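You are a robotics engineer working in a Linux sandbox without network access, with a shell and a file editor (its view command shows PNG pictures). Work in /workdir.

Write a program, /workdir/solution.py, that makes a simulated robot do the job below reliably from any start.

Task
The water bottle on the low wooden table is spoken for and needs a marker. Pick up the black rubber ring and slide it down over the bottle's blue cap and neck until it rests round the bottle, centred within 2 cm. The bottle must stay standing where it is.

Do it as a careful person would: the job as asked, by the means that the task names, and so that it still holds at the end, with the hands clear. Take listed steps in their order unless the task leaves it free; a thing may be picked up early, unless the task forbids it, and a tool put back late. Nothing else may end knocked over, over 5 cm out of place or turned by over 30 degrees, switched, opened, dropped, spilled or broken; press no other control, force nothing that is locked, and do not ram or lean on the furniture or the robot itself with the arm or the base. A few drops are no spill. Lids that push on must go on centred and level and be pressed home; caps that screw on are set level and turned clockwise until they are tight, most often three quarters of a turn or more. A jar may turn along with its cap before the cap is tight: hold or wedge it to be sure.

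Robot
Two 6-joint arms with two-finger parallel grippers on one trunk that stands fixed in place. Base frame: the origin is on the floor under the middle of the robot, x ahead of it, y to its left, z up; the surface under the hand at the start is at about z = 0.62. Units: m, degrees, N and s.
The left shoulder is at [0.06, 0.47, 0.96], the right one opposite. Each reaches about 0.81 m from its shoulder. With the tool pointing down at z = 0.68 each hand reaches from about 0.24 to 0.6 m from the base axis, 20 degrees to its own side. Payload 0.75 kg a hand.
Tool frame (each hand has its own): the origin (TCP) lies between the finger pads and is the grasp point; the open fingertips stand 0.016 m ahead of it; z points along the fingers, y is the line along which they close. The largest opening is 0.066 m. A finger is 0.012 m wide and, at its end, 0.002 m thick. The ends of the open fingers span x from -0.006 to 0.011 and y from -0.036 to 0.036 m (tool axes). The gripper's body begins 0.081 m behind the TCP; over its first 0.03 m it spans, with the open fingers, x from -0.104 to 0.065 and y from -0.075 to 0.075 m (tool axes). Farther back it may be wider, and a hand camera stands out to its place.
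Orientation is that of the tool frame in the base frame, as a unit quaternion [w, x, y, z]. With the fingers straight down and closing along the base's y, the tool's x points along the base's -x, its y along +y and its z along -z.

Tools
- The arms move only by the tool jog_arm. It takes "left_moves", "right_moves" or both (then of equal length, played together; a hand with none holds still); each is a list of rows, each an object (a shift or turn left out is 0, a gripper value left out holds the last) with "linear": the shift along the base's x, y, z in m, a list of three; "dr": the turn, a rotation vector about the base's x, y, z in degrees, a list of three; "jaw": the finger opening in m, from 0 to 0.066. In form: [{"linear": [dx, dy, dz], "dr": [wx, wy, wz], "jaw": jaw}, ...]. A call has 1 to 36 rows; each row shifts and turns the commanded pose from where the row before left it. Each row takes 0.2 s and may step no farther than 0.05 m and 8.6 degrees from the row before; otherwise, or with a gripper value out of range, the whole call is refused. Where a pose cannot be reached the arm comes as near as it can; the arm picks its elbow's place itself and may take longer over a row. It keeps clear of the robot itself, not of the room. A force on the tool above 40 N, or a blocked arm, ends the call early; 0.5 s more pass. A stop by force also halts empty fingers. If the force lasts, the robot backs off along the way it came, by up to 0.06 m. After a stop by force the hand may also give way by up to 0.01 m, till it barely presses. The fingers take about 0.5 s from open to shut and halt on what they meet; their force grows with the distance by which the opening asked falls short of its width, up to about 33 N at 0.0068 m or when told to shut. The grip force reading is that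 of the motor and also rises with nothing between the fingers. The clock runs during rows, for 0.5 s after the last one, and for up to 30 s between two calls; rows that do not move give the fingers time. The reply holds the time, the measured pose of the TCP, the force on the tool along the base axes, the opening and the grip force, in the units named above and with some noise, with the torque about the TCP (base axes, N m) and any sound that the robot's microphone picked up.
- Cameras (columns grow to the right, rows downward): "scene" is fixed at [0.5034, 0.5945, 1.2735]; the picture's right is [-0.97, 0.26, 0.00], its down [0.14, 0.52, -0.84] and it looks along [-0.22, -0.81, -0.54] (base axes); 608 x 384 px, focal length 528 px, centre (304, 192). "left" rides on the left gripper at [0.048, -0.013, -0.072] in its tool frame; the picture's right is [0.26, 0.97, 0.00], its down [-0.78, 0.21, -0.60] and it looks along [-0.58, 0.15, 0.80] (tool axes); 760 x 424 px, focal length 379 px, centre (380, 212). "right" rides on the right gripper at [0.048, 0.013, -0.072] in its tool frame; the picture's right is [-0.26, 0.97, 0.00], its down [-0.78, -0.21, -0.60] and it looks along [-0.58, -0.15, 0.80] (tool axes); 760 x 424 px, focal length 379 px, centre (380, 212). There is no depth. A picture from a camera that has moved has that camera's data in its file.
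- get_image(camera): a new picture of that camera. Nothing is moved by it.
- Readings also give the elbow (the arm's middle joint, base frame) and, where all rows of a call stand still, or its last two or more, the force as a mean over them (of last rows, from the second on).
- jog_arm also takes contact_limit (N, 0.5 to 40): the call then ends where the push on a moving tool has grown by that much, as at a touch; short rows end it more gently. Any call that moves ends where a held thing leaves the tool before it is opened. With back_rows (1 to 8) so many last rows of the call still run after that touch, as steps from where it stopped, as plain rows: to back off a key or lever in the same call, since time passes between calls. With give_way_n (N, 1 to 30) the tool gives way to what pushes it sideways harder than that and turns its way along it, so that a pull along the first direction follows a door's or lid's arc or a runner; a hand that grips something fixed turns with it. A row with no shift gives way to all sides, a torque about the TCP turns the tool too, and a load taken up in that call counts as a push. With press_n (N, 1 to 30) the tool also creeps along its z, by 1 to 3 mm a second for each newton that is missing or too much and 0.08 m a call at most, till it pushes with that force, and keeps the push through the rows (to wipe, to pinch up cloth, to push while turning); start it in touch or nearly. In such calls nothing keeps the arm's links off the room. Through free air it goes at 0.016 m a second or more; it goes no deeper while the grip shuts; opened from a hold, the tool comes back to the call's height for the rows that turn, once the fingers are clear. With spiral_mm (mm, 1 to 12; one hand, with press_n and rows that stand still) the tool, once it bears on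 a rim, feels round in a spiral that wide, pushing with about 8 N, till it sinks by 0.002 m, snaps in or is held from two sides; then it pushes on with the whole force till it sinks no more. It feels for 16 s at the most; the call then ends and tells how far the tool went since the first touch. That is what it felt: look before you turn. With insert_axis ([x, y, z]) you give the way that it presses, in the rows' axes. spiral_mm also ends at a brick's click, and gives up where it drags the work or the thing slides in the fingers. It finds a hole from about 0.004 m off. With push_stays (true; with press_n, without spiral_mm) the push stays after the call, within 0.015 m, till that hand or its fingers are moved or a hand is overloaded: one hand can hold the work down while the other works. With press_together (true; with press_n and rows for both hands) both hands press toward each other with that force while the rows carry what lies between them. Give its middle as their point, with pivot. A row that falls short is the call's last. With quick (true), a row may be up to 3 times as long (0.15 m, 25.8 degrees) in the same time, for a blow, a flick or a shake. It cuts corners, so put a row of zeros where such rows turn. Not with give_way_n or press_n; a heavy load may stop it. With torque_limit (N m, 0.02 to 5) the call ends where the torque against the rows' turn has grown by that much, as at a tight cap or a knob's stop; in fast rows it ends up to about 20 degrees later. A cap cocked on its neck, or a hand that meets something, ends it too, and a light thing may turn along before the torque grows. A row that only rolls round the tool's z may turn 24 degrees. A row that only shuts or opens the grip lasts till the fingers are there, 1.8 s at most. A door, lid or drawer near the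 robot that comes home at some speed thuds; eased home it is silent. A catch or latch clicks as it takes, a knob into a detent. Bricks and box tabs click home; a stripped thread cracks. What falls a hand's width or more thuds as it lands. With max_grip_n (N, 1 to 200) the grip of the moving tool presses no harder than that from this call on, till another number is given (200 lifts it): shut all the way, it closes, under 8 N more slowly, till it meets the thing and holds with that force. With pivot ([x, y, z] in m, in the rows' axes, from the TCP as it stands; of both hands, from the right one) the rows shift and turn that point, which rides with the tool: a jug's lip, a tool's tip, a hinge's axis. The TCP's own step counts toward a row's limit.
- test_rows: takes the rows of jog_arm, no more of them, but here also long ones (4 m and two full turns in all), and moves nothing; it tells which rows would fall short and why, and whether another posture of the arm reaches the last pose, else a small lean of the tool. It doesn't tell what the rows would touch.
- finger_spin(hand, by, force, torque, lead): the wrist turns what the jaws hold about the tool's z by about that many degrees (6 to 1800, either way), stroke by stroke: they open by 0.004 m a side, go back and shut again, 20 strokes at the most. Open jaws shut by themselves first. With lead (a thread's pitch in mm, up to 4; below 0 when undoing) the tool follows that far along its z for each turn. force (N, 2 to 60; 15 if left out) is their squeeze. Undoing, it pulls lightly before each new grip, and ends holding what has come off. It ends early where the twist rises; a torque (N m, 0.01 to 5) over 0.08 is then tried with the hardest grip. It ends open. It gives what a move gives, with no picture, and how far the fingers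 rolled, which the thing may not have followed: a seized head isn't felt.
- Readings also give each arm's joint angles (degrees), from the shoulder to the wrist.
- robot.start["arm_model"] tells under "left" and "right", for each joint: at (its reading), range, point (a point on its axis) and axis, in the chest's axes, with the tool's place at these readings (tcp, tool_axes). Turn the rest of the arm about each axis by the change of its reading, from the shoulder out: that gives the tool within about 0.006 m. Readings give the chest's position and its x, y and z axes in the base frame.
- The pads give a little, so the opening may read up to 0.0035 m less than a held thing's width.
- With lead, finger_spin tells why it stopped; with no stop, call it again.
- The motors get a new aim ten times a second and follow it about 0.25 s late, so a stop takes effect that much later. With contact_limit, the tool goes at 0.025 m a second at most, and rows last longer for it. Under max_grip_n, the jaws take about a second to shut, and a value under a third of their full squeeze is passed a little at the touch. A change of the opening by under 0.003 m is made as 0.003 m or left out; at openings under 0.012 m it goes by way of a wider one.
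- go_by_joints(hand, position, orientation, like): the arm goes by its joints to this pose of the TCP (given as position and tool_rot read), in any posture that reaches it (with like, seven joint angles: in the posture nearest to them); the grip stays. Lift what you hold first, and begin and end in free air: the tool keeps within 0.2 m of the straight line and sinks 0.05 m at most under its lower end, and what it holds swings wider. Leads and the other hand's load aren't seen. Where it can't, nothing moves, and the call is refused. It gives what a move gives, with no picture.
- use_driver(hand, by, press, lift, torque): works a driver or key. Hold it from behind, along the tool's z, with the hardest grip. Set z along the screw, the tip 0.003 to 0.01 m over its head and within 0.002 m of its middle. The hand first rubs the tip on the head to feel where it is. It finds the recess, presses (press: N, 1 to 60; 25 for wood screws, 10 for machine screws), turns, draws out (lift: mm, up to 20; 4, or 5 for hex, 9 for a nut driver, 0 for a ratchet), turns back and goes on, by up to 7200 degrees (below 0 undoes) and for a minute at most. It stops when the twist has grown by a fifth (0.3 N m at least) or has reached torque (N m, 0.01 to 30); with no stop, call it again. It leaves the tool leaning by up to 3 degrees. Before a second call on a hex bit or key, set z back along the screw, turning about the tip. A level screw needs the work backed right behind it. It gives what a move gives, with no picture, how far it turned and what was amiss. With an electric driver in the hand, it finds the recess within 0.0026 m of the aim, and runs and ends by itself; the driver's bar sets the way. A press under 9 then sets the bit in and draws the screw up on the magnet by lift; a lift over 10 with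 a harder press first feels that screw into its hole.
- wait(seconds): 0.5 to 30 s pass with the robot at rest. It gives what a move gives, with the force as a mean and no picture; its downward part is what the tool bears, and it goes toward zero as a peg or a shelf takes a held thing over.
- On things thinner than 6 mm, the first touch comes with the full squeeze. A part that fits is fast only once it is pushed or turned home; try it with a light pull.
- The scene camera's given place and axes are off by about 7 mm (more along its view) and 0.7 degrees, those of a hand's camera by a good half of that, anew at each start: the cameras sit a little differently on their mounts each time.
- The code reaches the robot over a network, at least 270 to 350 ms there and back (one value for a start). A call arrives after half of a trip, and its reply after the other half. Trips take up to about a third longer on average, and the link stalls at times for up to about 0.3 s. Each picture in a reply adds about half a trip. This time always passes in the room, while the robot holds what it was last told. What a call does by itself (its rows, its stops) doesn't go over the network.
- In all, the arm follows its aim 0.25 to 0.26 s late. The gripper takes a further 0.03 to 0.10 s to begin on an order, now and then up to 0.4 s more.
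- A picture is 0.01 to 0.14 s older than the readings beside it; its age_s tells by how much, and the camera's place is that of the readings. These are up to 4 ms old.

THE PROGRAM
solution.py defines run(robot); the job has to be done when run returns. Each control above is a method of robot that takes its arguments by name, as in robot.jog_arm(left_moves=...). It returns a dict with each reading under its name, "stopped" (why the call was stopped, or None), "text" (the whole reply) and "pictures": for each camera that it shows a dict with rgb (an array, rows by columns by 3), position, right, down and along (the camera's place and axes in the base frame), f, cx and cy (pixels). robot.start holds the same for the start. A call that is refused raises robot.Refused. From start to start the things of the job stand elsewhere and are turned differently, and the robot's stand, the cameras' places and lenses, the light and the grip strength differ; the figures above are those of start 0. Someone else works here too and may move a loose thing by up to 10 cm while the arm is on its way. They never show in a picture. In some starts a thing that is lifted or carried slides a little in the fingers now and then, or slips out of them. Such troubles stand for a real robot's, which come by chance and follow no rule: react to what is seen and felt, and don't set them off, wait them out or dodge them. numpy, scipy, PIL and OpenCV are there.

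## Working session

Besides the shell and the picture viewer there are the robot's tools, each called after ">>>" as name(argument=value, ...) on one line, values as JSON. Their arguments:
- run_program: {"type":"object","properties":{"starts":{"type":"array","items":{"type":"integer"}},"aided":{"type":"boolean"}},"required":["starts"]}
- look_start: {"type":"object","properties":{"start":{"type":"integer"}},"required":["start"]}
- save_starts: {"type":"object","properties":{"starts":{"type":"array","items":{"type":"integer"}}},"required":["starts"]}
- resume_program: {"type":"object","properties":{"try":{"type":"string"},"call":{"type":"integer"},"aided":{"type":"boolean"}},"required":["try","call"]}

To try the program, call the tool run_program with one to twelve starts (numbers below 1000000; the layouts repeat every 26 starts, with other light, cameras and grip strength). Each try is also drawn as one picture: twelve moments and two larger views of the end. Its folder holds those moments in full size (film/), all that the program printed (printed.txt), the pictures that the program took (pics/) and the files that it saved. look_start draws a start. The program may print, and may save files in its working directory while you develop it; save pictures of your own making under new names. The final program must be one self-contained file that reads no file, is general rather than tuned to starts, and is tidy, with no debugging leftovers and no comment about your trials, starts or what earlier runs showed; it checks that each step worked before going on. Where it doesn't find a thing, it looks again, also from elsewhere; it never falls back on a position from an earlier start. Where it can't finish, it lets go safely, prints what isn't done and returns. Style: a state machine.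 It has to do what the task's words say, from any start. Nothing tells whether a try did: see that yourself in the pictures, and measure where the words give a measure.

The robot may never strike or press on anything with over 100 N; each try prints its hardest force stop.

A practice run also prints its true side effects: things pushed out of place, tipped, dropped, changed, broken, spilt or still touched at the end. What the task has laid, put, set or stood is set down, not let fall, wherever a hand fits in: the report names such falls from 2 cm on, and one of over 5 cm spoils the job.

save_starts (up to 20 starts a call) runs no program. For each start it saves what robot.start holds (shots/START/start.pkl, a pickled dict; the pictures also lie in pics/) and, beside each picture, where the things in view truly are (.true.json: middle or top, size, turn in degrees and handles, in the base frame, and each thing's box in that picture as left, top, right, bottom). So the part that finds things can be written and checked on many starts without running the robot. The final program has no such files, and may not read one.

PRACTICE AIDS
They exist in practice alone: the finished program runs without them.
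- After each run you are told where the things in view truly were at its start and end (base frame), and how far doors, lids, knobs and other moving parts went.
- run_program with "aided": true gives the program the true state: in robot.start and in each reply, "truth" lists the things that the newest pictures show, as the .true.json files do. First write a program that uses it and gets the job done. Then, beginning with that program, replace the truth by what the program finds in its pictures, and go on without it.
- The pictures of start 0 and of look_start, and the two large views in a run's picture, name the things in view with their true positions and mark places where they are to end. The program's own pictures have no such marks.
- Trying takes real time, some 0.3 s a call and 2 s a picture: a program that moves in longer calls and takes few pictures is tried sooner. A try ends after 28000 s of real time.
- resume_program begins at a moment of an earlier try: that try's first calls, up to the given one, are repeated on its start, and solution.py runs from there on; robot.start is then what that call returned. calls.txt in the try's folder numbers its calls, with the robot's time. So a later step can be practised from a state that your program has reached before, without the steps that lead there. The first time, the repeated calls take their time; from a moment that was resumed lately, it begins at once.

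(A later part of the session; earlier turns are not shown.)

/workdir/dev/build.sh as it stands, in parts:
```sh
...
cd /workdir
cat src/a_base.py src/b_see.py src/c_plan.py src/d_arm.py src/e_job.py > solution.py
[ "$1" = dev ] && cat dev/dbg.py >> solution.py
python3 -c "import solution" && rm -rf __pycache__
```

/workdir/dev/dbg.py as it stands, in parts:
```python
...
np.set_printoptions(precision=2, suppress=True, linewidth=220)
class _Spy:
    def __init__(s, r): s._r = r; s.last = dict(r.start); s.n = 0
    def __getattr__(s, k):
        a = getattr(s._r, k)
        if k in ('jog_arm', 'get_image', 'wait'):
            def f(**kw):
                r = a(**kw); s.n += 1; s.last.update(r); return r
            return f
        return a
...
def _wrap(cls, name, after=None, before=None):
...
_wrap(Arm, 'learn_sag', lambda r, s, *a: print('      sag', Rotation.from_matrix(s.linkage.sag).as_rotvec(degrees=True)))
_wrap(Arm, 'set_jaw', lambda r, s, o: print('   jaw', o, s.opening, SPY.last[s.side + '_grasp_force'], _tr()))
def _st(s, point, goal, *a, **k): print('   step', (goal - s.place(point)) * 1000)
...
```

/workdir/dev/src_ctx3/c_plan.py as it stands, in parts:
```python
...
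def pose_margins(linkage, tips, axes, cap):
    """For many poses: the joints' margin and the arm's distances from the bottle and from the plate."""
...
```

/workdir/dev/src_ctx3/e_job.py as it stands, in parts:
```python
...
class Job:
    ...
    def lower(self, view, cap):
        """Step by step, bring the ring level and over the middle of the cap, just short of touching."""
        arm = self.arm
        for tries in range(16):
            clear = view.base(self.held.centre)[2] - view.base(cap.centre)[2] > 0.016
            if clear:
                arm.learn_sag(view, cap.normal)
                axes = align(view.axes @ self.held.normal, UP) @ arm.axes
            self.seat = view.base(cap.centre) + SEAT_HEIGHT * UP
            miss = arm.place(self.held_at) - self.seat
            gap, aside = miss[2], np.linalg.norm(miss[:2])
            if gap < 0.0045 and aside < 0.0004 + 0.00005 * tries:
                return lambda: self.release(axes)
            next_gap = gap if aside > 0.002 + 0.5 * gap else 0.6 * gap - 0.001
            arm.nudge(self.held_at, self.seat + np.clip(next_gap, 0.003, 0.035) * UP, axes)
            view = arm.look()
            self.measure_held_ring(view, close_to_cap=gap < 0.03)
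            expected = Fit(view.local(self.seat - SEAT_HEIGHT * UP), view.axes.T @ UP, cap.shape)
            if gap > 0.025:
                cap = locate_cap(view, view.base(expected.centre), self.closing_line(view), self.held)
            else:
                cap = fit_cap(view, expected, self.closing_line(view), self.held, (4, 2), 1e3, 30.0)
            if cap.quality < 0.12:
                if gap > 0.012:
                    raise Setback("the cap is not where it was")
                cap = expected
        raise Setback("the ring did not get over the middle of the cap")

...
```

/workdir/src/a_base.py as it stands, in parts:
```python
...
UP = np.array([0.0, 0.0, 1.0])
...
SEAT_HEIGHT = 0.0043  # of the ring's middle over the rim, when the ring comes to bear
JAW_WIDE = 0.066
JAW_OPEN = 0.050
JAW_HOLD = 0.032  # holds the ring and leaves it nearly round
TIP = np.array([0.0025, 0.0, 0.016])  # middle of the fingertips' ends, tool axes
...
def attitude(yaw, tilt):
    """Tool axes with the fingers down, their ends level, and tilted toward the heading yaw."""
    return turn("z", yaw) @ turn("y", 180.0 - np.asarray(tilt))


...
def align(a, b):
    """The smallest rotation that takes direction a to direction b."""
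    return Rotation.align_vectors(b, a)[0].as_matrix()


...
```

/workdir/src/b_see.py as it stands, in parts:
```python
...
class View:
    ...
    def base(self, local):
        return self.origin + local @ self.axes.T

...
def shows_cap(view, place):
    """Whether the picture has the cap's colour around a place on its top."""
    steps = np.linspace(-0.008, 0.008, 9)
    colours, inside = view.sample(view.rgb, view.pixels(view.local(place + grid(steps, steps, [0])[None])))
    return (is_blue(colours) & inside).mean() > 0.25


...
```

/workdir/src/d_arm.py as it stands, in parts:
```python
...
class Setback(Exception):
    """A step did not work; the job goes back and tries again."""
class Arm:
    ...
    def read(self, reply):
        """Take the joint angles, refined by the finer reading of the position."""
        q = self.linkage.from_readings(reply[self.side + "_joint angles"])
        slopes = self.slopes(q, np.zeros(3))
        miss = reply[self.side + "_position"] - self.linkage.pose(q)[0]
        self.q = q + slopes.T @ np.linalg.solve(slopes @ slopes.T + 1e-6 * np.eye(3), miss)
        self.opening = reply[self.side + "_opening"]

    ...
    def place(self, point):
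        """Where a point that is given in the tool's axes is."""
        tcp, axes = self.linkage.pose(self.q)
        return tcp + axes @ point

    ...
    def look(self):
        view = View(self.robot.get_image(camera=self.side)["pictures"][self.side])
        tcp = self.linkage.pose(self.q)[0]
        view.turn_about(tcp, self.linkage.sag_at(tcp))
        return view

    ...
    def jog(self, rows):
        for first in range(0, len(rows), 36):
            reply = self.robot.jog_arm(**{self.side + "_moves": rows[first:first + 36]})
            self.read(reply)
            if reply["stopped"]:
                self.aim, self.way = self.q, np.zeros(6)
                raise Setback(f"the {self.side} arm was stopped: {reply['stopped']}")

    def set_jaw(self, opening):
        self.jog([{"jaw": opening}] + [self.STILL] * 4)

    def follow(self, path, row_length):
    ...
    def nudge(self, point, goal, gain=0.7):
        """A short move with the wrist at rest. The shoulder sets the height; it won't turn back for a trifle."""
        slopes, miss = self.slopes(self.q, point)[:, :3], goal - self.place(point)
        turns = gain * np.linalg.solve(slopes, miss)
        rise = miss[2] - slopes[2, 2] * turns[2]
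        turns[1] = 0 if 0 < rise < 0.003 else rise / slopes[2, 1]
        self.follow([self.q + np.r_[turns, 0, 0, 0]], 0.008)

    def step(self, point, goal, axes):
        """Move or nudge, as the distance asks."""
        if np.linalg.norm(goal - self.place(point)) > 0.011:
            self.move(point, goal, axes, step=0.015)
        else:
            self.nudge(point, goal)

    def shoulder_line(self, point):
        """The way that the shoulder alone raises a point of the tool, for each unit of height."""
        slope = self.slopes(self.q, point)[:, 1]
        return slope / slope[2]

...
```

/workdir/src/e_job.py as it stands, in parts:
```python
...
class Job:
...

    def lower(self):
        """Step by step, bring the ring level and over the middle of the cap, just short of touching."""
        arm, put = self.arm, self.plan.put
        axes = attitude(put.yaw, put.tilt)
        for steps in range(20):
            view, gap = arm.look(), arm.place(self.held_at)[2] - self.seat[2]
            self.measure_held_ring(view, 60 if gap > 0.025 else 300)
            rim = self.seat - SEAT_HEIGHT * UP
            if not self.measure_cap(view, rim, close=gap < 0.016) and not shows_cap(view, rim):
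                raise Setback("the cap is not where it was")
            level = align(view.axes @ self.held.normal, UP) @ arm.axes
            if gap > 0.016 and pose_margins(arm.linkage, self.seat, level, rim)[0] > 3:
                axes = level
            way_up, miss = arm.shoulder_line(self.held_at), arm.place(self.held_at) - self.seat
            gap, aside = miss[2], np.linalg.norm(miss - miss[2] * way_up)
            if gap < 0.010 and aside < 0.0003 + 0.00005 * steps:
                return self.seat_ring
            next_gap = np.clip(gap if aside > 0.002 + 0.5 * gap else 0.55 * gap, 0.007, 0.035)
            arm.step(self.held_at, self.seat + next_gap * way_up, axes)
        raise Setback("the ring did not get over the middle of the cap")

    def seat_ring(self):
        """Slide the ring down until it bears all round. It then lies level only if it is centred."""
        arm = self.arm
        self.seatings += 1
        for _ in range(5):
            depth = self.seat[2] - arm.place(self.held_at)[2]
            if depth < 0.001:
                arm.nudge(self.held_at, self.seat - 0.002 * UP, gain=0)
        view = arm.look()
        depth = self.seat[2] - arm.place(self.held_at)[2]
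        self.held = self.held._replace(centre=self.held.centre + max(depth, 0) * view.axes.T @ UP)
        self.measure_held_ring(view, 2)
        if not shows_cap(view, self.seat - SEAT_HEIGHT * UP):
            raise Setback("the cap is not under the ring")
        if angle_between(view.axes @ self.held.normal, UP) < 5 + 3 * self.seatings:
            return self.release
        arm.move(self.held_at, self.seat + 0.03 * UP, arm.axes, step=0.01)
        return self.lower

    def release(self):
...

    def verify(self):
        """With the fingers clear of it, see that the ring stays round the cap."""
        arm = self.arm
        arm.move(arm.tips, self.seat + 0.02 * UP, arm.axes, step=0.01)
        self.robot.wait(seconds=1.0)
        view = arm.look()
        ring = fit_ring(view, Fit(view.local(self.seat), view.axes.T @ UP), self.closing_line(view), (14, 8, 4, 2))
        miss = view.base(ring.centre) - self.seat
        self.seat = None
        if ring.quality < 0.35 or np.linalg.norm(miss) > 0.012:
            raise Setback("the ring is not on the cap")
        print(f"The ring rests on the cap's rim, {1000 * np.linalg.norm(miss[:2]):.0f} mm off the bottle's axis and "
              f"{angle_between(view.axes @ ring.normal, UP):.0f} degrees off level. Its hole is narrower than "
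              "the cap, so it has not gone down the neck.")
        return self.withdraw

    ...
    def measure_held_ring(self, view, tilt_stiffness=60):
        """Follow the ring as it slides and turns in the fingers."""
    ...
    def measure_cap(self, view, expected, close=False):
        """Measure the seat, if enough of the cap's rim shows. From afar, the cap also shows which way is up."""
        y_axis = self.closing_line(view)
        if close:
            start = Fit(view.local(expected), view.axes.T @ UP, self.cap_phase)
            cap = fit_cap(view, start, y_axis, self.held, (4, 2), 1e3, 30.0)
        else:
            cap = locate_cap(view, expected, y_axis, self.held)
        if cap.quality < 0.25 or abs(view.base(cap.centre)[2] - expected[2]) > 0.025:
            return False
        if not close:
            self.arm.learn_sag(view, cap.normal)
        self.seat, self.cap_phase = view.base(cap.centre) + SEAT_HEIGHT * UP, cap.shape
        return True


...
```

View /workdir/dev/z.png

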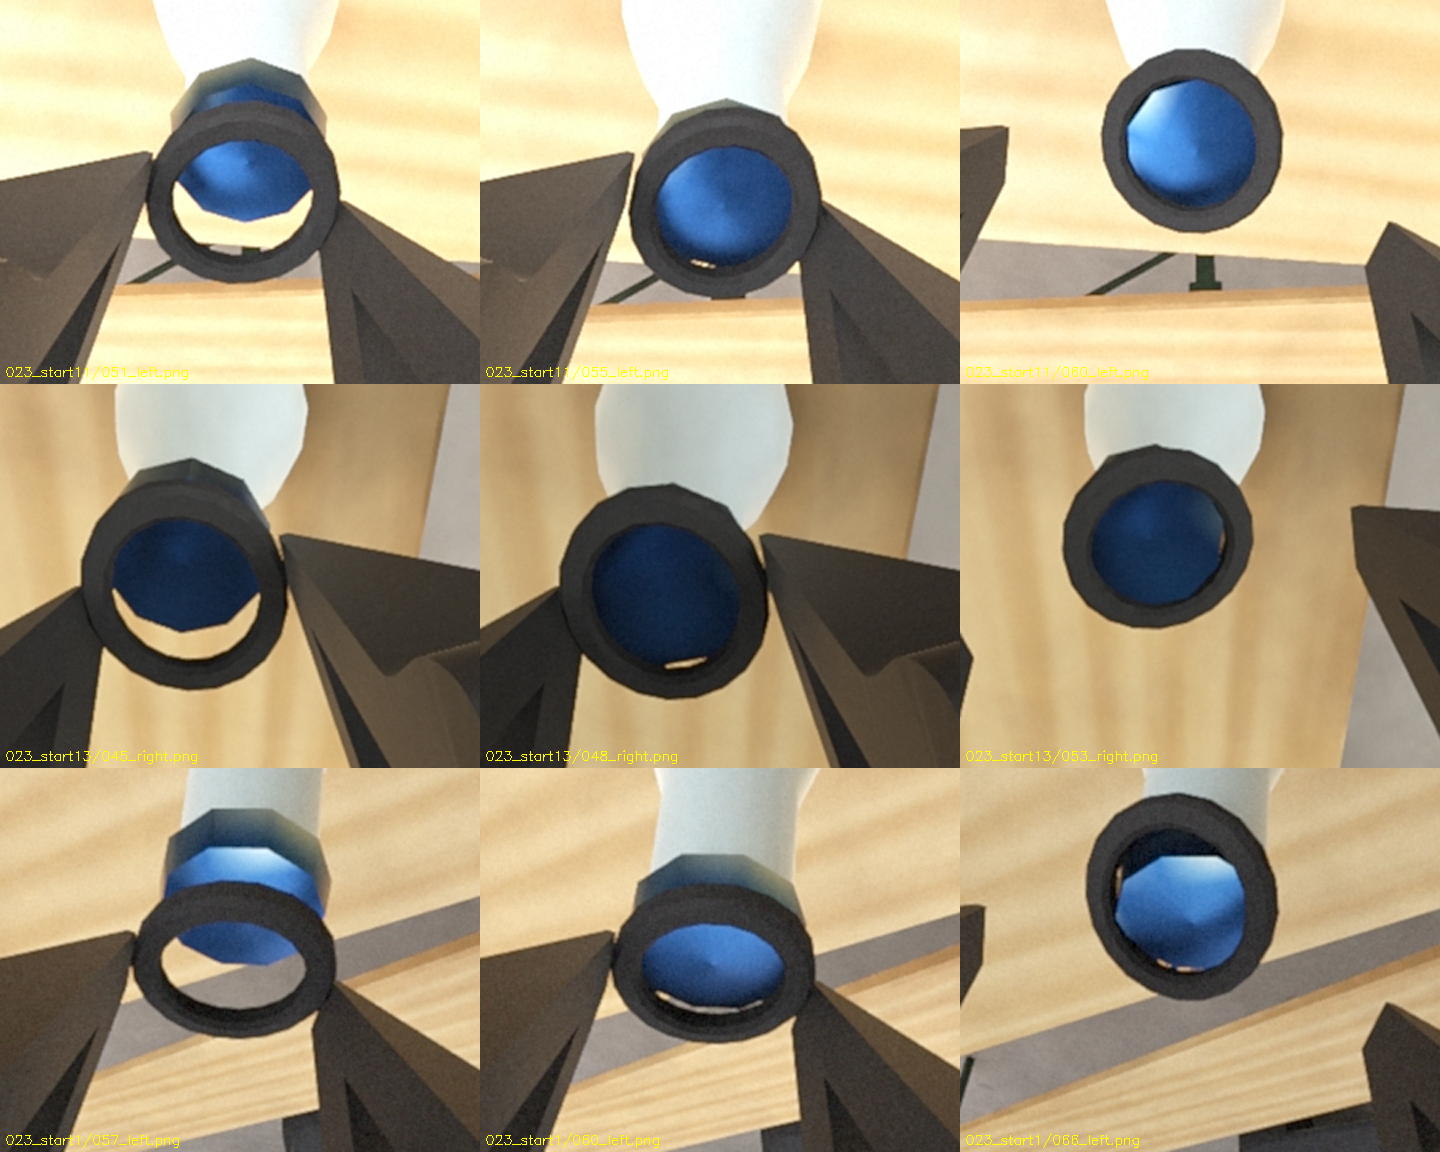

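```bash
cd /workdir && cat > dev/e14.py <<'EOF'
import numpy as np
def tr(r):
    return ' '.join(f"{t['name'][:6]} {t['centre']} tilt {t['tilt']} size {t.get('size')}" for t in r.get('truth', []) if 'copper' not in t['name']) + f" pos {r['left_position']} op {r['left_opening']} f {r['left_grasp_force']}"
def run(robot):
    print(tr(robot.start))
    S={"linear":[0,0,0]}
    for j in (0.0351,0.0382,0.0413,0.05):
        r=robot.jog_arm(left_moves=[{"jaw":j},S,S]); print(j,tr(r))
        r=robot.get_image(camera='left')
    for k in range(3):
        r=robot.wait(seconds=5); r=robot.get_image(camera='left'); print(tr(r))
EOF
cp dev/e14.py solution.py
```

```text
(no output)
```

>>> resume_program(try="023_start1", call=54, aided=true)

```text
start 1: the program crashed; ended at 85 s after 10 calls; force stops 0; side effects: none; picture: runs/024_start1/film.png
truly, at the start (base frame, m): rubber sealing ring middle [0.355, -0.058, 0.623], turned 73.0 degrees; water bottle middle [0.524, 0.057, 0.733], turned 72.0 degrees
truly, at the end (base frame, m): rubber sealing ring middle [0.524, 0.058, 0.849], turned 94.0 degrees; water bottle middle [0.524, 0.057, 0.733], turned 72.0 degrees; copper washer middle [0.446, -0.3, 0.622], turned 90.0 degrees
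rubber [0.524, 0.057, 0.85] tilt 0 size [0.036, 0.036, 0.005] water  [0.524, 0.057, 0.733] tilt 0 size [0.06, 0.057, 0.227] pos [0.522, 0.056, 0.8676] op 0.0323 f 0.8
0.0351 rubber [0.524, 0.057, 0.849] tilt 0 size [0.036, 0.036, 0.005] water  [0.524, 0.057, 0.733] tilt 0 size [0.06, 0.057, 0.227] pos [0.5217, 0.0562, 0.8657] op 0.0353 f 0.0
0.0382 rubber [0.524, 0.058, 0.849] tilt 1 size [0.036, 0.036, 0.005] water  [0.524, 0.057, 0.733] tilt 0 size [0.06, 0.057, 0.227] pos [0.5213, 0.0564, 0.8648] op 0.0384 f 0.0
0.0413 rubber [0.524, 0.058, 0.849] tilt 1 size [0.036, 0.036, 0.005] water  [0.524, 0.057, 0.733] tilt 0 size [0.06, 0.057, 0.227] pos [0.5213, 0.0564, 0.8648] op 0.0414 f 0.0
0.05 rubber [0.524, 0.058, 0.849] tilt 1 size [0.036, 0.036, 0.005] water  [0.524, 0.057, 0.733] tilt 0 size [0.06, 0.057, 0.227] pos [0.5213, 0.0564, 0.8648] op 0.0505 f 0.1
Traceback (most recent call last):
  File "solution.py", line 11, in run
    r=robot.wait(seconds=5); r=robot.get_image(camera='left'); print(tr(r))
                                                                     ~~^^^
  File "solution.py", line 3, in tr
    return ' '.join(f"{t['name'][:6]} {t['centre']} tilt {t['tilt']} size {t.get('size')}" for t in r.get('truth', []) if 'copper' not in t['name']) + f" pos {r['left_position']} op {r['left_opening']} f {r['left_grasp_force']}"
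                                                                                                                                                               ~^^^^^^^^^^^^^^^^^
KeyError: 'left_position'
```

```bash
cd /workdir && cat > dev/e14.py <<'EOF'
import numpy as np
def tr(r):
    return ' '.join(f"{t['name'][:6]} {t['centre']} tilt {t['tilt']}" for t in r.get('truth', []) if 'copper' not in t['name']) + f" pos {r.get(SIDE+'_position')} op {r.get(SIDE+'_opening')}"
def run(robot):
    global SIDE
    SIDE='left' if robot.start['left_opening']<0.04 else 'right'
    print(tr(robot.start))
    S={"linear":[0,0,0]}
    for j in (0.0351,0.0382,0.066):
        r=robot.jog_arm(**{SIDE+'_moves':[{"jaw":j},S,S]}); print(j,tr(r))
    for k in range(2):
        r=robot.wait(seconds=15); print(tr(r))
EOF
cp dev/e14.py solution.py
```

```text
(no output)
```

>>> resume_program(try="023_start11", call=46, aided=true)

```text
start 11: the program ran to its end; ended at 105 s after 5 calls; force stops 0; side effects: none; picture: runs/025_start11/film.png
truly, at the start (base frame, m): rubber sealing ring middle [0.346, 0.005, 0.623], turned 155.0 degrees; water bottle middle [0.42, 0.41, 0.733], turned 156.0 degrees; copper washer middle [0.46, -0.076, 0.622], turned 90.0 degrees
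truly, at the end (base frame, m): rubber sealing ring middle [0.419, 0.41, 0.849], turned -153.0 degrees; water bottle middle [0.42, 0.41, 0.733], turned 156.0 degrees
rubber [0.419, 0.41, 0.85] tilt 0 water  [0.42, 0.41, 0.733] tilt 0 pos [0.422, 0.4101, 0.8605] op 0.0316
0.0351 rubber [0.419, 0.41, 0.849] tilt 2 water  [0.42, 0.41, 0.733] tilt 0 pos [0.422, 0.4101, 0.8604] op 0.0351
0.0382 rubber [0.419, 0.41, 0.849] tilt 7 water  [0.42, 0.41, 0.733] tilt 0 pos [0.422, 0.4101, 0.8604] op 0.0381
0.066 rubber [0.419, 0.41, 0.849] tilt 7 water  [0.42, 0.41, 0.733] tilt 0 pos [0.422, 0.4102, 0.8604] op 0.0659
rubber [0.419, 0.41, 0.849] tilt 7 water  [0.42, 0.41, 0.733] tilt 0 pos [0.422, 0.4102, 0.8604] op 0.0659
rubber [0.419, 0.41, 0.849] tilt 7 water  [0.42, 0.41, 0.733] tilt 0 pos [0.422, 0.4102, 0.8604] op 0.0659
```

>>> resume_program(try="023_start13", call=42, aided=true)

```text
start 13: the program ran to its end; ended at 91 s after 5 calls; force stops 0; side effects: none; picture: runs/026_start13/film.png
truly, at the start (base frame, m): rubber sealing ring middle [0.466, -0.159, 0.623], turned 102.0 degrees; water bottle middle [0.332, -0.001, 0.733], turned 84.0 degrees
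truly, at the end (base frame, m): rubber sealing ring middle [0.332, 0.0, 0.848], turned 126.0 degrees; water bottle middle [0.332, -0.001, 0.733], turned 85.0 degrees
rubber [0.332, -0.001, 0.85] tilt 0 water  [0.332, -0.001, 0.733] tilt 0 pos [0.3295, 0.0108, 0.8609] op 0.0321
0.0351 rubber [0.332, -0.001, 0.849] tilt 2 water  [0.332, -0.001, 0.733] tilt 0 pos [0.329, 0.01, 0.8585] op 0.0353
0.0382 rubber [0.332, 0.0, 0.848] tilt 14 water  [0.332, -0.001, 0.733] tilt 0 pos [0.3292, 0.0098, 0.8585] op 0.0384
0.066 rubber [0.332, 0.0, 0.848] tilt 14 water  [0.332, -0.001, 0.733] tilt 0 pos [0.3292, 0.0098, 0.8585] op 0.0659
rubber [0.332, 0.0, 0.848] tilt 14 water  [0.332, -0.001, 0.733] tilt 0 pos [0.3292, 0.0098, 0.8585] op 0.0659
rubber [0.332, 0.0, 0.848] tilt 14 water  [0.332, -0.001, 0.733] tilt 0 pos [0.3292, 0.0098, 0.8585] op 0.0659
```

```bash
cd /workdir && python3 - <<'EOF'
s=open('src/e_job.py').read()
a=s.index('    def lower(self):'); b=s.index('    def verify(self):')
s=s[:a]+'''    def lower(self):
        """Step by step, bring the ring level and over the middle of the cap, just short of touching."""
        arm, put = self.arm, self.plan.put
        axes, tolerance = attitude(put.yaw, put.tilt), 0.00025
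        for _ in range(24):
            view, gap = arm.look(), arm.place(self.held_at)[2] - self.seat[2]
            self.measure_held_ring(view, 60 if gap > 0.025 else 300)
            rim = self.seat - SEAT_HEIGHT * UP
            if not self.measure_cap(view, rim, close=gap < 0.016) and not shows_cap(view, rim):
                raise Setback("the cap is not where it was")
            level = align(view.axes @ self.held.normal, UP) @ arm.axes
            if gap > 0.016 and pose_margins(arm.linkage, self.seat, level, rim)[0] > 3:
                axes = level
            way_up, miss = arm.shoulder_line(self.held_at), arm.place(self.held_at) - self.seat
            gap, aside = miss[2], np.linalg.norm(miss - miss[2] * way_up)
            if gap < 0.008:
                if aside < tolerance:
                    return self.seat_ring
                tolerance += 0.00005
            next_gap = np.clip(gap if aside > 0.002 + 0.5 * gap else 0.55 * gap, 0.005, 0.035)
            arm.step(self.held_at, self.seat + next_gap * way_up, axes)
        raise Setback("the ring did not get over the middle of the cap")

    def seat_ring(self):
        """By the shoulder alone, take the ring down onto the cap. If it strays, lift it and aim anew."""
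        arm = self.arm
        self.seatings += 1
        for _ in range(6):
            if arm.place(self.held_at)[2] > self.seat[2] + 0.0012:
                arm.nudge(self.held_at, self.seat + 0.0003 * UP, gain=0)
        if not shows_cap(arm.look(), self.seat - SEAT_HEIGHT * UP):
            raise Setback("the cap is not under the ring")
        miss = arm.place(self.held_at) - self.seat
        if miss[2] < 0.002 and np.linalg.norm(miss[:2]) < 0.0003 + 0.00015 * self.seatings:
            return self.release
        arm.nudge(self.held_at, self.seat + 0.012 * UP, gain=0)
        return self.lower

    def release(self):
        """Open the fingers by degrees, so that the ring does not spring off centre."""
        self.held = None
        self.arm.set_jaw(JAW_LOOSE, JAW_LOOSE + 0.0032, JAW_WIDE)
        return self.verify

'''+s[b:]
s=s.replace('''        self.seat, self.cap_phase = view.base(cap.centre) + SEAT_HEIGHT * UP, cap.shape
''','''        seat = view.base(cap.centre) + SEAT_HEIGHT * UP
        self.seat, self.cap_phase = (seat + self.seat) / 2 if close else seat, cap.shape
''')
open('src/e_job.py','w').write(s)
s=open('src/d_arm.py').read()
s=s.replace('''    def set_jaw(self, opening):
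        self.jog([{"jaw": opening}] + [self.STILL] * 4)
''','''    def set_jaw(self, *openings):
        self.jog([row for opening in openings for row in [{"jaw": opening}] + [self.STILL] * 4])
''')
open('src/d_arm.py','w').write(s)
s=open('src/a_base.py').read()
s=s.replace('JAW_HOLD = ','JAW_LOOSE = 0.0355  # still touches the ring\nJAW_HOLD = ')
open('src/a_base.py','w').write(s)
s=open('dev/dbg.py').read()
s=s.replace("lambda r, s, o:","lambda r, s, *o:")
s=s.replace("""def run(robot):
    global SPY""","""_wrap(Job, 'release', before=lambda s: print('   RELEASE miss', (s.arm.place(s.held_at) - s.seat) * 1000, 'seatings', s.seatings, 'q', s.arm.q))
def run(robot):
    global SPY""")
# keep the tool's reply short: the full log goes to a file
s=s.replace("class _Spy:","""_log = open('log.txt', 'w'); _print = print
def print(*a, **k):
    _print(*a, file=_log, flush=True)
    t = ' '.join(map(str, a))
    if not t.startswith((' ', '==')) or 'RELEASE' in t or 'plan' in t[:8]: _print(t[:170] if 'plan' not in t[:8] else t[:0] + '   plan ' + _short(a[-1]))
def _short(p): return 'None' if p is None else f'{p.side} c{p.cost:.1f} yaw {p.pick.yaw:.0f} tilt {p.pick.tilt} spot {p.spot}'
class _Spy:""")
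open('dev/dbg.py','w').write(s)
EOF
sh dev/build.sh dev; rm -f log.txt
```

```text
(no output)
```

>>> run_program(starts=[0,1,2,3,4,5,6,13], aided=true)

```text
start 0: the program ran to its end; ended at 133 s after 64 calls; force stops 0; side effects: sealring on the floor; picture: runs/027_start0/film.png
truly, at the start (base frame, m): rubber sealing ring middle [0.362, 0.0, 0.623], turned 124.0 degrees; water bottle middle [0.513, 0.015, 0.733], turned -29.0 degrees; copper washer middle [0.399, -0.187, 0.622], turned 45.0 degrees
truly, at the end (base frame, m): water bottle middle [0.513, 0.015, 0.734], turned -29.0 degrees
   plan left c2.0 yaw -58 tilt 15.0 spot None
Setback in lower: the ring has left the fingers
Setback in verify: the ring is not on the cap
The ring is nowhere to be seen on the table.
Not done: the ring is not on the bottle.
end 64 132.5  bot[0.513, 0.015] t0

start 1: the program ran to its end; ended at 69 s after 46 calls; force stops 0; side effects: none; picture: runs/027_start1/film.png
truly, at the start (base frame, m): rubber sealing ring middle [0.355, -0.058, 0.623], turned 73.0 degrees; water bottle middle [0.524, 0.057, 0.733], turned 72.0 degrees
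truly, at the end (base frame, m): rubber sealing ring middle [0.525, 0.056, 0.848], turned 89.0 degrees; water bottle middle [0.524, 0.057, 0.733], turned 72.0 degrees; copper washer middle [0.446, -0.3, 0.622], turned 90.0 degrees
   plan left c4.3 yaw -59 tilt 20.0 spot None
   RELEASE miss [ 0.   -0.19 -0.16] seatings 1 q [-41.39  58.74  43.6   -1.8   57.69   0.5 ]
The ring rests on the cap's rim, 2 mm off the bottle's axis and 10 degrees off level. Its hole is narrower than the cap, so it has not gone down the neck.
end 46 68.0  ring[0.525, 0.056, 0.848] t12 bot[0.524, 0.057] t0

start 2: the program ran to its end; ended at 100 s after 51 calls; force stops 1, the hardest at 45 N; side effects: sealring was dropped, not set down; picture: runs/027_start2/film.png
truly, at the start (base frame, m): rubber sealing ring middle [0.339, 0.007, 0.623], turned 46.0 degrees; water bottle middle [0.361, -0.1, 0.733], turned 115.0 degrees; copper washer middle [0.52, 0.11, 0.622], turned -135.0 degrees
truly, at the end (base frame, m): rubber sealing ring middle [0.464, -0.056, 0.623], turned -43.0 degrees; water bottle middle [0.36, -0.1, 0.733], turned 114.0 degrees
   plan left c4.8 yaw 62 tilt -22.5 spot None
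Setback in lift: the left arm was stopped: stopped in row 3 (left hand): the held thing left the tool; the commanded pose is now the measured one
Setback in carry: the left arm fell short
Setback in lower: the left arm fell short
Setback in recover: the ring has left the fingers
Setback in verify: the left arm was stopped: stopped in row 4 (left hand): the force on the tool passed its limit at 45 N (the readings are from after the stop); the comm
Setback in verify: the ring is not on the cap
   plan None
No arm can take the ring to the cap without touching the bottle.
Not done: the ring is not on the bottle.
end 51 99.3  ring[0.464, -0.056, 0.623] t180 bot[0.36, -0.1] t0

start 3: the program ran to its end; ended at 360 s after 230 calls; force stops 5, the hardest at 40 N; side effects: none; picture: runs/027_start3/film.png
truly, at the start (base frame, m): rubber sealing ring middle [0.256, -0.238, 0.623], turned -103.0 degrees; water bottle middle [0.446, 0.127, 0.733], turned 46.0 degrees; copper washer middle [0.349, -0.3, 0.622], turned 90.0 degrees
truly, at the end (base frame, m): rubber sealing ring middle [0.26, -0.235, 0.623], turned -105.0 degrees; water bottle middle [0.446, 0.127, 0.733], turned 46.0 degrees; copper washer middle [0.349, -0.3, 0.622], turned 90.0 degrees
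   plan right c8.5 yaw 124 tilt 22.5 spot [0.33 0.01 0.62]
Setback in close_in: the right arm was stopped: stopped in row 2 (right hand): the force on the tool passed its limit at 40 N (the readings are from after the stop); the 
   plan right c8.9 yaw 126 tilt 25.0 spot [0.3  0.04 0.62]
Setback in grip: the ring is not between the fingertips
   plan right c9.1 yaw 126 tilt 25.0 spot [0.3  0.04 0.62]
Setback in close_in: the right arm was stopped: stopped in row 2 (right hand): the force on the tool passed its limit at 40 N (the readings are from after the stop); the 
   plan right c9.1 yaw 126 tilt 25.0 spot [0.3  0.04 0.62]
Setback in close_in: the right arm was stopped: stopped in row 2 (right hand): the force on the tool passed its limit at 40 N (the readings are from after the stop); the 
   plan right c9.2 yaw 126 tilt 25.0 spot [0.3  0.04 0.62]
Setback in grip: the right arm was stopped: stopped in row 4 (right hand): the held thing left the tool; the commanded pose is now the measured one
   plan right c8.5 yaw 126 tilt 22.5 spot [0.33 0.01 0.62]
Setback in approach: the fingertips are not clear in the picture
   plan right c8.5 yaw 126 tilt 22.5 spot [0.33 0.01 0.62]
Setback in close_in: the right arm was stopped: stopped in row 2 (right hand): the force on the tool passed its limit at 40 N (the readings are from after the stop); the 
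   plan right c8.4 yaw 126 tilt 22.5 spot [0.32 0.02 0.62]
Setback in close_in: the right arm was stopped: stopped in row 2 (right hand): the force on the tool passed its limit at 40 N (the readings are from after the stop); the 
   plan right c8.5 yaw 126 tilt 22.5 spot [0.32 0.02 0.62]
Setback in approach: the fingertips are not clear in the picture
   plan right c8.5 yaw 126 tilt 22.5 spot [0.32 0.02 0.62]
Setback in approach: the fingertips are not clear in the picture
   plan right c8.5 yaw 126 tilt 22.5 spot [0.32 0.02 0.62]
Setback in approach: the fingertips are not clear in the picture
   plan right c8.5 yaw 126 tilt 22.5 spot [0.32 0.02 0.62]
Setback in approach: the fingertips are not clear in the picture
   plan right c8.5 yaw 126 tilt 22.5 spot [0.32 0.02 0.62]
Setback in approach: the fingertips are not clear in the picture
Not done: the ring is not on the bottle.
end 230 360.2  ring[0.26, -0.235, 0.623] t0 bot[0.446, 0.127] t0

start 4: the program ran to its end; ended at 378 s after 289 calls; force stops 0; side effects: none; picture: runs/027_start4/film.png
truly, at the start (base frame, m): rubber sealing ring middle [0.312, 0.096, 0.623], turned -128.0 degrees; water bottle middle [0.281, 0.175, 0.733], turned 70.0 degrees; copper washer middle [0.41, -0.077, 0.622], turned 90.0 degrees
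truly, at the end (base frame, m): rubber sealing ring middle [0.276, 0.186, 0.841], turned -147.0 degrees; water bottle middle [0.281, 0.175, 0.733], turned 70.0 degrees
   plan left c2.4 yaw -43 tilt -20.0 spot None
Setback in grip: the left arm was stopped: stopped in row 2 (left hand): the held thing left the tool; the commanded pose is now the measured one
   plan left c3.1 yaw -40 tilt -17.5 spot None
Setback in lift: the ring has left the fingers
   plan left c3.0 yaw -40 tilt -17.5 spot None
Setback in lift: the ring has left the fingers
   plan left c3.0 yaw -40 tilt -17.5 spot None
Setback in lift: the ring has left the fingers
   plan left c3.0 yaw -41 tilt -17.5 spot None
Setback in grip: the left arm was stopped: stopped in row 3 (left hand): the held thing left the tool; the commanded pose is now the measured one
   plan left c3.1 yaw -41 tilt -17.5 spot None
Setback in lift: the ring has left the fingers
   plan left c2.7 yaw -41 tilt -15.0 spot None
Setback in lift: the ring has left the fingers
   plan left c2.8 yaw -41 tilt -15.0 spot None
Setback in lift: the ring has left the fingers
   plan left c2.7 yaw -41 tilt -17.5 spot None
Setback in lift: the ring has left the fingers
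   plan left c2.1 yaw -41 tilt -15.0 spot None
   RELEASE miss [0.32 0.3  0.73] seatings 1 q [-54.44  37.83  82.47   3.63  80.76  -3.7 ]
Setback in verify: the ring is not on the cap
Not done: the ring is not on the bottle.
end 289 377.4  ring[0.276, 0.186, 0.841] t63 bot[0.281, 0.175] t0

start 5: the program ran to its end; ended at 188 s after 128 calls; force stops 0; side effects: none; picture: runs/027_start5/film.png
truly, at the start (base frame, m): rubber sealing ring middle [0.381, -0.137, 0.623], turned -128.0 degrees; water bottle middle [0.462, 0.117, 0.733], turned 171.0 degrees; copper washer middle [0.516, -0.25, 0.622], turned 90.0 degrees
truly, at the end (base frame, m): rubber sealing ring middle [0.463, 0.117, 0.849], turned -35.0 degrees; water bottle middle [0.462, 0.117, 0.733], turned 171.0 degrees
   plan right c4.9 yaw 46 tilt 5.0 spot [0.31 0.01 0.62]
Setback in lift: the ring has left the fingers
   plan right c5.4 yaw 33 tilt 15.0 spot [0.31 0.04 0.62]
   plan left c0.0 yaw -60 tilt -2.5 spot None
   RELEASE miss [ 0.22 -0.34 -0.83] seatings 1 q [-39.61  59.8   39.46  -3.91  87.77   1.2 ]
The ring rests on the cap's rim, 0 mm off the bottle's axis and 1 degrees off level. Its hole is narrower than the cap, so it has not gone down the neck.
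end 128 187.3  ring[0.463, 0.117, 0.849] t2 bot[0.462, 0.117] t0

start 6: the program ran to its end; ended at 78 s after 56 calls; force stops 0; side effects: none; picture: runs/027_start6/film.png
truly, at the start (base frame, m): rubber sealing ring middle [0.474, 0.153, 0.623], turned 143.0 degrees; water bottle middle [0.397, 0.176, 0.733], turned 6.0 degrees; copper washer middle [0.46, -0.129, 0.622], turned 90.0 degrees
truly, at the end (base frame, m): rubber sealing ring middle [0.398, 0.176, 0.849], turned 96.0 degrees; water bottle middle [0.397, 0.176, 0.733], turned 6.0 degrees
   plan left c10.9 yaw 7 tilt -5.0 spot None
   RELEASE miss [ 0.15 -0.41  0.78] seatings 1 q [-41.43  40.78  74.38  -0.11  70.67   0.4 ]
The ring rests on the cap's rim, 2 mm off the bottle's axis and 2 degrees off level. Its hole is narrower than the cap, so it has not gone down the neck.
end 56 77.5  ring[0.398, 0.176, 0.849] t3 bot[0.397, 0.176] t0

start 13: the program ran to its end; ended at 105 s after 83 calls; force stops 0; side effects: none; picture: runs/027_start13/film.png
truly, at the start (base frame, m): rubber sealing ring middle [0.466, -0.159, 0.623], turned 102.0 degrees; water bottle middle [0.332, -0.001, 0.733], turned 84.0 degrees
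truly, at the end (base frame, m): rubber sealing ring middle [0.333, 0.0, 0.849], turned 131.0 degrees; water bottle middle [0.332, -0.001, 0.733], turned 85.0 degrees
   plan right c0.0 yaw 39 tilt 0.0 spot None
   RELEASE miss [-0.36  0.28  0.23] seatings 3 q [61.39 57.32 45.31 -2.   76.93  2.  ]
The ring rests on the cap's rim, 1 mm off the bottle's axis and 4 degrees off level. Its hole is narrower than the cap, so it has not gone down the neck.
end 83 104.3  ring[0.333, 0.0, 0.849] t8 bot[0.332, -0.001] t0
```

```bash
cd /workdir && ls runs/027_start0 && cat > dev/lg.sh <<'EOF'
#!/bin/sh
# lg.sh run from-pattern lines
grep -v "^      sag" /workdir/runs/$1/log.txt | grep -m${4:-1} -A ${3:-30} "$2" | sed -e 's/\[ */[/g; s/  */ /g; s/ bot\[.*//' | cut -c1-${W:-170}
EOF
chmod +x dev/lg.sh; dev/lg.sh 027_start0 "== grip" 42
```

```text
calls.txt
film
film.png
log.txt
pics
printed.txt
solution.py
== grip #21 t=26.9 ring[0.362, 0.0, 0.623] t0
 jaw (0.032,) 0.0322 0.5 ring[0.362, -0.001, 0.623] t0
 ring #23 [-3.51 -12.45 105.37] base [363.89 -8.07 620.2 ] n [0.3 0.75] sh 0.080 q 0.90 ring[0.362, -0.001, 0.623] t0
 ring #23 [-3.38 -11.69 99.83] base [361.37 -5.12 624.23] n [1.34 -1.76] sh 0.140 q 0.91 ring[0.362, -0.001, 0.623] t0
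 ring #23 [-3.49 -12.35 104.65] base [363.56 -7.68 620.72] n [0.48 0.55] sh 0.089 q 0.90 ring[0.362, -0.001, 0.623] t0
== lift #23 t=29.4 ring[0.362, -0.001, 0.623] t0
 mv #25 l n8 to [346.95 20.94 672.1 ] err [1.13 -0.42 -2.89] dq [0.06 0.53 -0.41 0.16 -0.15 0.37] load [-0.23 -0.44 -1.42 1.28 0.92 -1.42] F [10.6, -15.4, -12.9] m16.0
 mv #26 l n13 to [346.27 20.66 900.78] err [0.54 -0.82 0.79] dq [-0.08 0.43 -0.97 0.22 1.04 -0.66] load [-0.15 -0.88 -0.45 1.12 -0.13 -1.06] F [0.0, -0.3, -9.6] m42.3
 ring #27 [-3.52 -12.23 104.66] base [346.16 14.91 900.05] n [0.58 -0.07] sh 0.089 q 0.91 ring[0.346, 0.024, 0.902] t1
== carry #27 t=36.7 ring[0.346, 0.024, 0.902] t1
 mv #29 l n9 to [491.83 43.32 903.31] err [0.61 1.28 2.02] dq [0.07 -0.54 0.68 0.19 -0.51 -0.25] load [-0.22 -0.34 -1.13 0.96 0.38 -0.73] F [-20.5, 20.5, -3.6] m25.9
 ring #30 [-3.51 -12.23 104.67] base [492.84 37.95 902.56] n [-0.03 0.64] sh 0.089 q 0.91 ring[0.49, 0.047, 0.904] t1
 CAP #30 [-19.1 -37.79 167.62] base [511.86 4.25 844.57] n [0.31 -0.19] sh 0.031 q 0.49 ring[0.49, 0.047, 0.904] t1
== lower #30 t=40.4 ring[0.49, 0.047, 0.904] t1
 ring #31 [-3.52 -12.24 104.68] base [492.94 37.88 902.58] n [-0.35 0.82] sh 0.089 q 0.91 ring[0.49, 0.047, 0.904] t1
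 CAP #31 [-19.08 -37.78 167.55] base [512.24 4.05 844.87] n [0.05 -0.02] sh 0.033 q 0.49 ring[0.49, 0.047, 0.904] t1
 step [21.67 -36.19 -18.38]
 mv #32 l n6 to [476.85 45.85 798.62] err [-32.57 34.3 -86.08] dq [-0.05 -0.83 16.8 0.22 -0.54 -0.39] load [-0.17 0.49 -2.55 0.8 0.92 -0.43] F [-8.6, 10.3, 2.6] m2.8
 ring #33 [-3.52 -12.24 104.68] base [477.95 40.4 796.83] n [10.71 -10.6 ] sh 0.089 q 0.00 ring[0.57, 0.408, 0.183] t101
 ring #33 [-4.21 -5.42 77.77] base [468.43 44.91 822.53] n [8.75 -24.99] sh 0.089 q 0.14 ring[0.57, 0.408, 0.183] t101
 ring #33 [-4.06 -5.81 78.67] base [468.69 44.93 821.57] n [10.63 -21.39] sh 0.089 q 0.12 ring[0.57, 0.408, 0.183] t101
 ring #33 [-4.22 -5.96 78.62] base [468.48 44.87 821.52] n [9.88 -25.39] sh 0.089 q 0.16 ring[0.57, 0.408, 0.183] t101
 ring #33 [-4.42 -3.77 76.14] base [468.62 44.53 824.82] n [-21.79 1.53] sh 0.089 q 0.07 ring[0.57, 0.408, 0.183] t101
 ring #33 [-3.52 -12.24 104.68] base [477.95 40.4 796.83] n [35.24 -35.11] sh 0.089 q 0.00 ring[0.57, 0.408, 0.183] t101
Setback in lower: the ring has left the fingers
== recover #33 t=44.8 ring[0.57, 0.408, 0.183] t101
== verify #33 t=44.8 ring[0.57, 0.408, 0.183] t101
 mv #34 l n15 to [434.84 90.26 780.18] err [-37.11 39.29 -83.33] dq [0.01 0.27 17.09 0.06 -0.39 -0.58] load [-0.18 0.22 -2.84 0.7 1.25 -0.05] F [-4.4, 4.8, -6.0] m2.0
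 ring #36 [-26.62 115.24 71.75] base [512.3 4.02 849.2 ] n [-0. 0.] sh 0.000 q 0.00 ring[0.862, 0.621, 0.003] t0
Setback in verify: the ring is not on the cap
== recover #36 t=52.0 ring[0.862, 0.621, 0.003] t0
 mv #37 l n13 to [394.23 132.04 837.73] err [-31.1 31.79 -62.64] dq [-0. 0.84 15.3 -0.14 1. -0.35] load [-0.17 -0.62 -1.05 0.69 0.25 0.11] F [-5.1, 3.9, -7.1] m0.5
== survey #37 t=56.6 ring[0.862, 0.621, 0.003] t0
 mv #39 l n19 to [313.37 440.68 1012.73] err [2.89 0.7 12.8 ] dq [0.15 -0.94 -1.65 0.12 0.89 0.55] load [-0.32 0.32 0.6 0.57 -0.56 -0.45] F [12.0, -2.9, 2.7] m40.6
 mv #41 l n19 to [357.34 21.64 965.75] err [-2.37 1.35 -14.1 ] dq [-0.02 0.91 0.89 -0.39 -0.29 0.35] load [-0.3 -0.6 -0.29 0.86 -0.14 -0.97] F [-8.9, 15.2, -3.1] m35.8
 mv #43 l n20 to [310.18 441.92 1004.69] err [0.1 1.9 4.7] dq [0.25 -0.33 -0.62 0.22 0.7 -0.35] load [-0.55 -0.27 0.39 0.5 -0.85 -0.74] F [-12.2, 0.5, -7.2] m40.8
 mv #44 r n20 to [353.45 -20.15 965.95] err [-6.17 0.05 -13.91] dq [0.31 0.69 1.22 0.91 -0.48 -0.7 ] load [0.57 -0.45 -0.33 -1.76 -0.46 1.81] F [-7.6, -13.3, -0.9] m36.4
 mv #46 r n20 to [312.36 -444.2 1005.37] err [2.09 -4. 5.41] dq [-0.18 -0.41 -0.68 -1. 0.25 1.02] load [0.75 -0.06 0.41 -0.76 -0.72 0.9 ] F [-9.0, -0.5, -5.7] m40.8
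 mv #47 l n16 to [358.11 219.18 978.61] err [-1.81 -0.64 -1.41] dq [0.12 -0.19 0.54 -1.07 -0.59 0.72] load [-0.67 -0.07 -0.11 1.56 -0.25 -1.66] F [-4.6, 6.4, 1.5] m28.7
 mv #49 l n16 to [310.57 442.86 1001.41] err [0.6 2.6 1.4] dq [-0.18 0.18 -0.4 1. 0.5 -0.85] load [-0.49 -0.26 0.29 0.56 -0.75 -0.57] F [-11.0, -0.7, -7.7] m41.0
 mv #50 r n17 to [355.95 -219.52 975.94] err [-3.81 0.43 -4. ] dq [0.03 0.03 0.58 1.12 -0.03 -1.2 ] load [0.72 -0.09 -0.13 -1.88 -0.68 2.2 ] F [-5.7, -6.8, -0.2] m29.9
 mv #52 r n17 to [313.17 -442.3 1002.68] err [2.99 -2.1 2.71] dq [0.14 0.08 -0.58 -0.89 -0.04 1.02] load [0.58 -0.17 0.45 -0.85 -0.65 1.05] F [-11.3, 0.1, -6.5] m41.1
 mv #53 l n17 to [457.75 117.6 973.38] err [-2.12 -2.33 -6.6 ] dq [-0.18 0.37 0.69 -0.55 -0.89 0.33] load [-0.31 -0.63 -0.4 1.01 0.14 -1.04] F [-13.0, 11.5, -1.6] m34.4
```

```bash
cd /workdir && dev/lg.sh 027_start2 "== close_in" 40
```

```text
== close_in #11 t=16.4 ring[0.339, 0.007, 0.623] t0
 step [-13.94 -4.28 -40.19]
 mv #12 l n6 to [336.22 8.47 643.38] err [-0.01 -0.72 0.66] dq [-0.08 -0.1 0.06 0.01 -0.18 -0.12] load [0.37 0.11 -1.33 -1.23 0.77 1.38] F [-5.8, 7.0, 6.7] m9.9
 ring #13 [-2.25 -19.65 123.09] base [336.99 8.28 620.58] n [-0.31 -0.23] sh 0.000 q 1.00 ring[0.339, 0.007, 0.623] t0
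 step [-2.26 -2.58 -16.77]
 mv #14 l n3 to [331.28 8.67 625.57] err [-2.51 2.73 -1.04] dq [0.01 -0.19 0.71 -0.21 -0.04 0.42] load [0.36 0.3 -2.04 -1.03 0.81 1.08] F [-11.0, 14.4, 9.8] m7.5
 ring #15 [-5.55 -14.64 105.39] base [336.55 7.66 620.64] n [-0. -0.12] sh -0.000 q 0.98 ring[0.339, 0.007, 0.623] t0
 step [1.8 -4.25 -6.42]
 mv #16 l n1 to [331.89 6.23 618.79] err [0.13 -0.42 -0.36] dq [-0.03 0.08 -0.09 0. -0.09 0. ] load [0.39 0.22 -1.96 -1.03 0.9 1.08] F [-9.6, 14.8, 9.8] m6.1
 ring #17 [-3.64 -10.84 99.51] base [336.57 7.97 620.77] n [0.2 -0.23] sh 0.000 q 0.98 ring[0.339, 0.007, 0.623] t0
 step [1.01 -1.88 -2.41]
 mv #18 l n1 to [331.63 6.4 617. ] err [-0.72 1.15 0.61] dq [0.01 -0.24 0.4 -0.01 -0.02 -0. ] load [0.38 0.46 -2.35 -1.02 0.92 1.08] F [-10.6, 14.3, 10.7] m5.9
 ring #19 [-3.82 -10.37 97.74] base [336.73 7.75 620.93] n [-0.14 0.07] sh 0.000 q 0.94 ring[0.339, 0.007, 0.623] t0
 step [1.44 -2.28 -0.5 ]
 mv #20 l n1 to [332.94 4.68 617.01] err [0.37 -0.21 0.51] dq [0. -0.05 -0.03 0.1 0.01 -0. ] load [0.4 0.51 -2.32 -1.12 0.91 1.08] F [-13.9, 17.4, 13.0] m5.7
 ring #21 [-1.9 -9.23 98.23] base [336.66 7.85 620.76] n [-0.27 -0.16] sh 0.000 q 0.96 ring[0.339, 0.007, 0.623] t0
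== grip #21 t=29.1 ring[0.339, 0.007, 0.623] t0
 jaw (0.032,) 0.0332 0.1 ring[0.34, 0.007, 0.623] t0
 ring #23 [-1.5 -9.1 100.63] base [337.52 7.95 618.37] n [-1.12 -0.22] sh 0.080 q 0.57 ring[0.34, 0.007, 0.623] t0
 ring #23 [-1.54 -8.71 97.61] base [337.75 7.49 621.38] n [0.53 0.57] sh 0.140 q 0.79 ring[0.34, 0.007, 0.623] t0
 ring #23 [-1.52 -8.79 98.2 ] base [337.69 7.57 620.79] n [-0.83 0.25] sh 0.128 q 0.79 ring[0.34, 0.007, 0.623] t0
== lift #23 t=32.5 ring[0.34, 0.007, 0.623] t0
Setback in lift: the left arm was stopped: stopped in row 3 (left hand): the held thing left the tool; the commanded pose is now the measured one
== recover #25 t=35.4 ring[0.341, 0.006, 0.623] t0
 ring #26 [-1.58 -8.48 96.74] base [338.11 6.7 622.42] n [0.11 1.03] sh 0.128 q 0.72 ring[0.341, 0.006, 0.623] t0
== lift #26 t=35.4 ring[0.341, 0.006, 0.623] t0
 mv #28 l n8 to [338.88 15.07 673.22] err [0.3 1.35 -3.24] dq [0.03 0.39 -0.14 0.34 -0.07 -0.15] load [-0.03 -0.39 0.14 -0.45 -0.07 0.27] F [12.3, -14.7, -12.3] m14.7
 mv #29 l n13 to [339.1 8.12 898.71] err [0.69 -5.54 -1.32] dq [-0.17 1.37 -2.05 -0.28 1.06 -0.19] load [0.15 -1.76 2.19 -0.25 -1.13 0.66] F [-2.3, 3.2, -9.2] m36.8
 ring #30 [-1.63 -8.51 96.56] base [342.79 11.23 904.45] n [1.63 1.1 ] sh 0.128 q 0.91 ring[0.342, 0.012, 0.905] t1
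== carry #30 t=43.0 ring[0.342, 0.012, 0.905] t1
Setback in carry: the left arm fell short
== recover #33 t=49.9 ring[0.326, 0.018, 0.86] t12
 ring #34 [-1.64 -8.49 96.44] base [327.77 12.44 857.2 ] n [11.36 -9.47] sh 0.128 q 0.92 ring[0.327, 0.018, 0.86] t12
== lift #34 t=49.9 ring[0.327, 0.018, 0.86] t12
 mv #35 l n6 to [293.08 51.17 842.87] err [-22.59 28.81 -57.82] dq [-0.05 0.01 15.79 0.35 -0.79 0.83] load [0.05 -0.01 -1.79 -0.27 0.18 -0.69] F [20.2, -24.7, -3.2] m0.4
 ring #36 [-1.65 -8.45 96.28] base [299.18 48.32 846.37] n [20.53 -20.66] sh 0.128 q 0.93 ring[0.298, 0.054, 0.85] t27
== carry #36 t=53.2 ring[0.298, 0.054, 0.85] t27
 mv #39 l n57 to [346.93 -100.32 894.44] err [0.26 -2.53 -1.28] dq [-0.14 2.44 -4.62 -0.08 3.42 0.18] load [0.19 -2.45 2.83 -0.06 -3.31 -1.11] F [-12.4, 28.0, -3.7] m14.7
 ring #40 [-1.69 -8.39 96.16] base [343.9 -96.19 900.69] n [-2.02 2.42] sh 0.128 q 0.92 ring[0.348, -0.094, 0.895] t3
 CAP #40 [-3.59 -37.01 141.64] base [357.69 -103.14 849.19] n [0.82 1.03] sh -0.103 q 0.47 ring[0.348, -0.094, 0.895] t3
== lower #40 t=68.1 ring[0.348, -0.094, 0.895] t3
```

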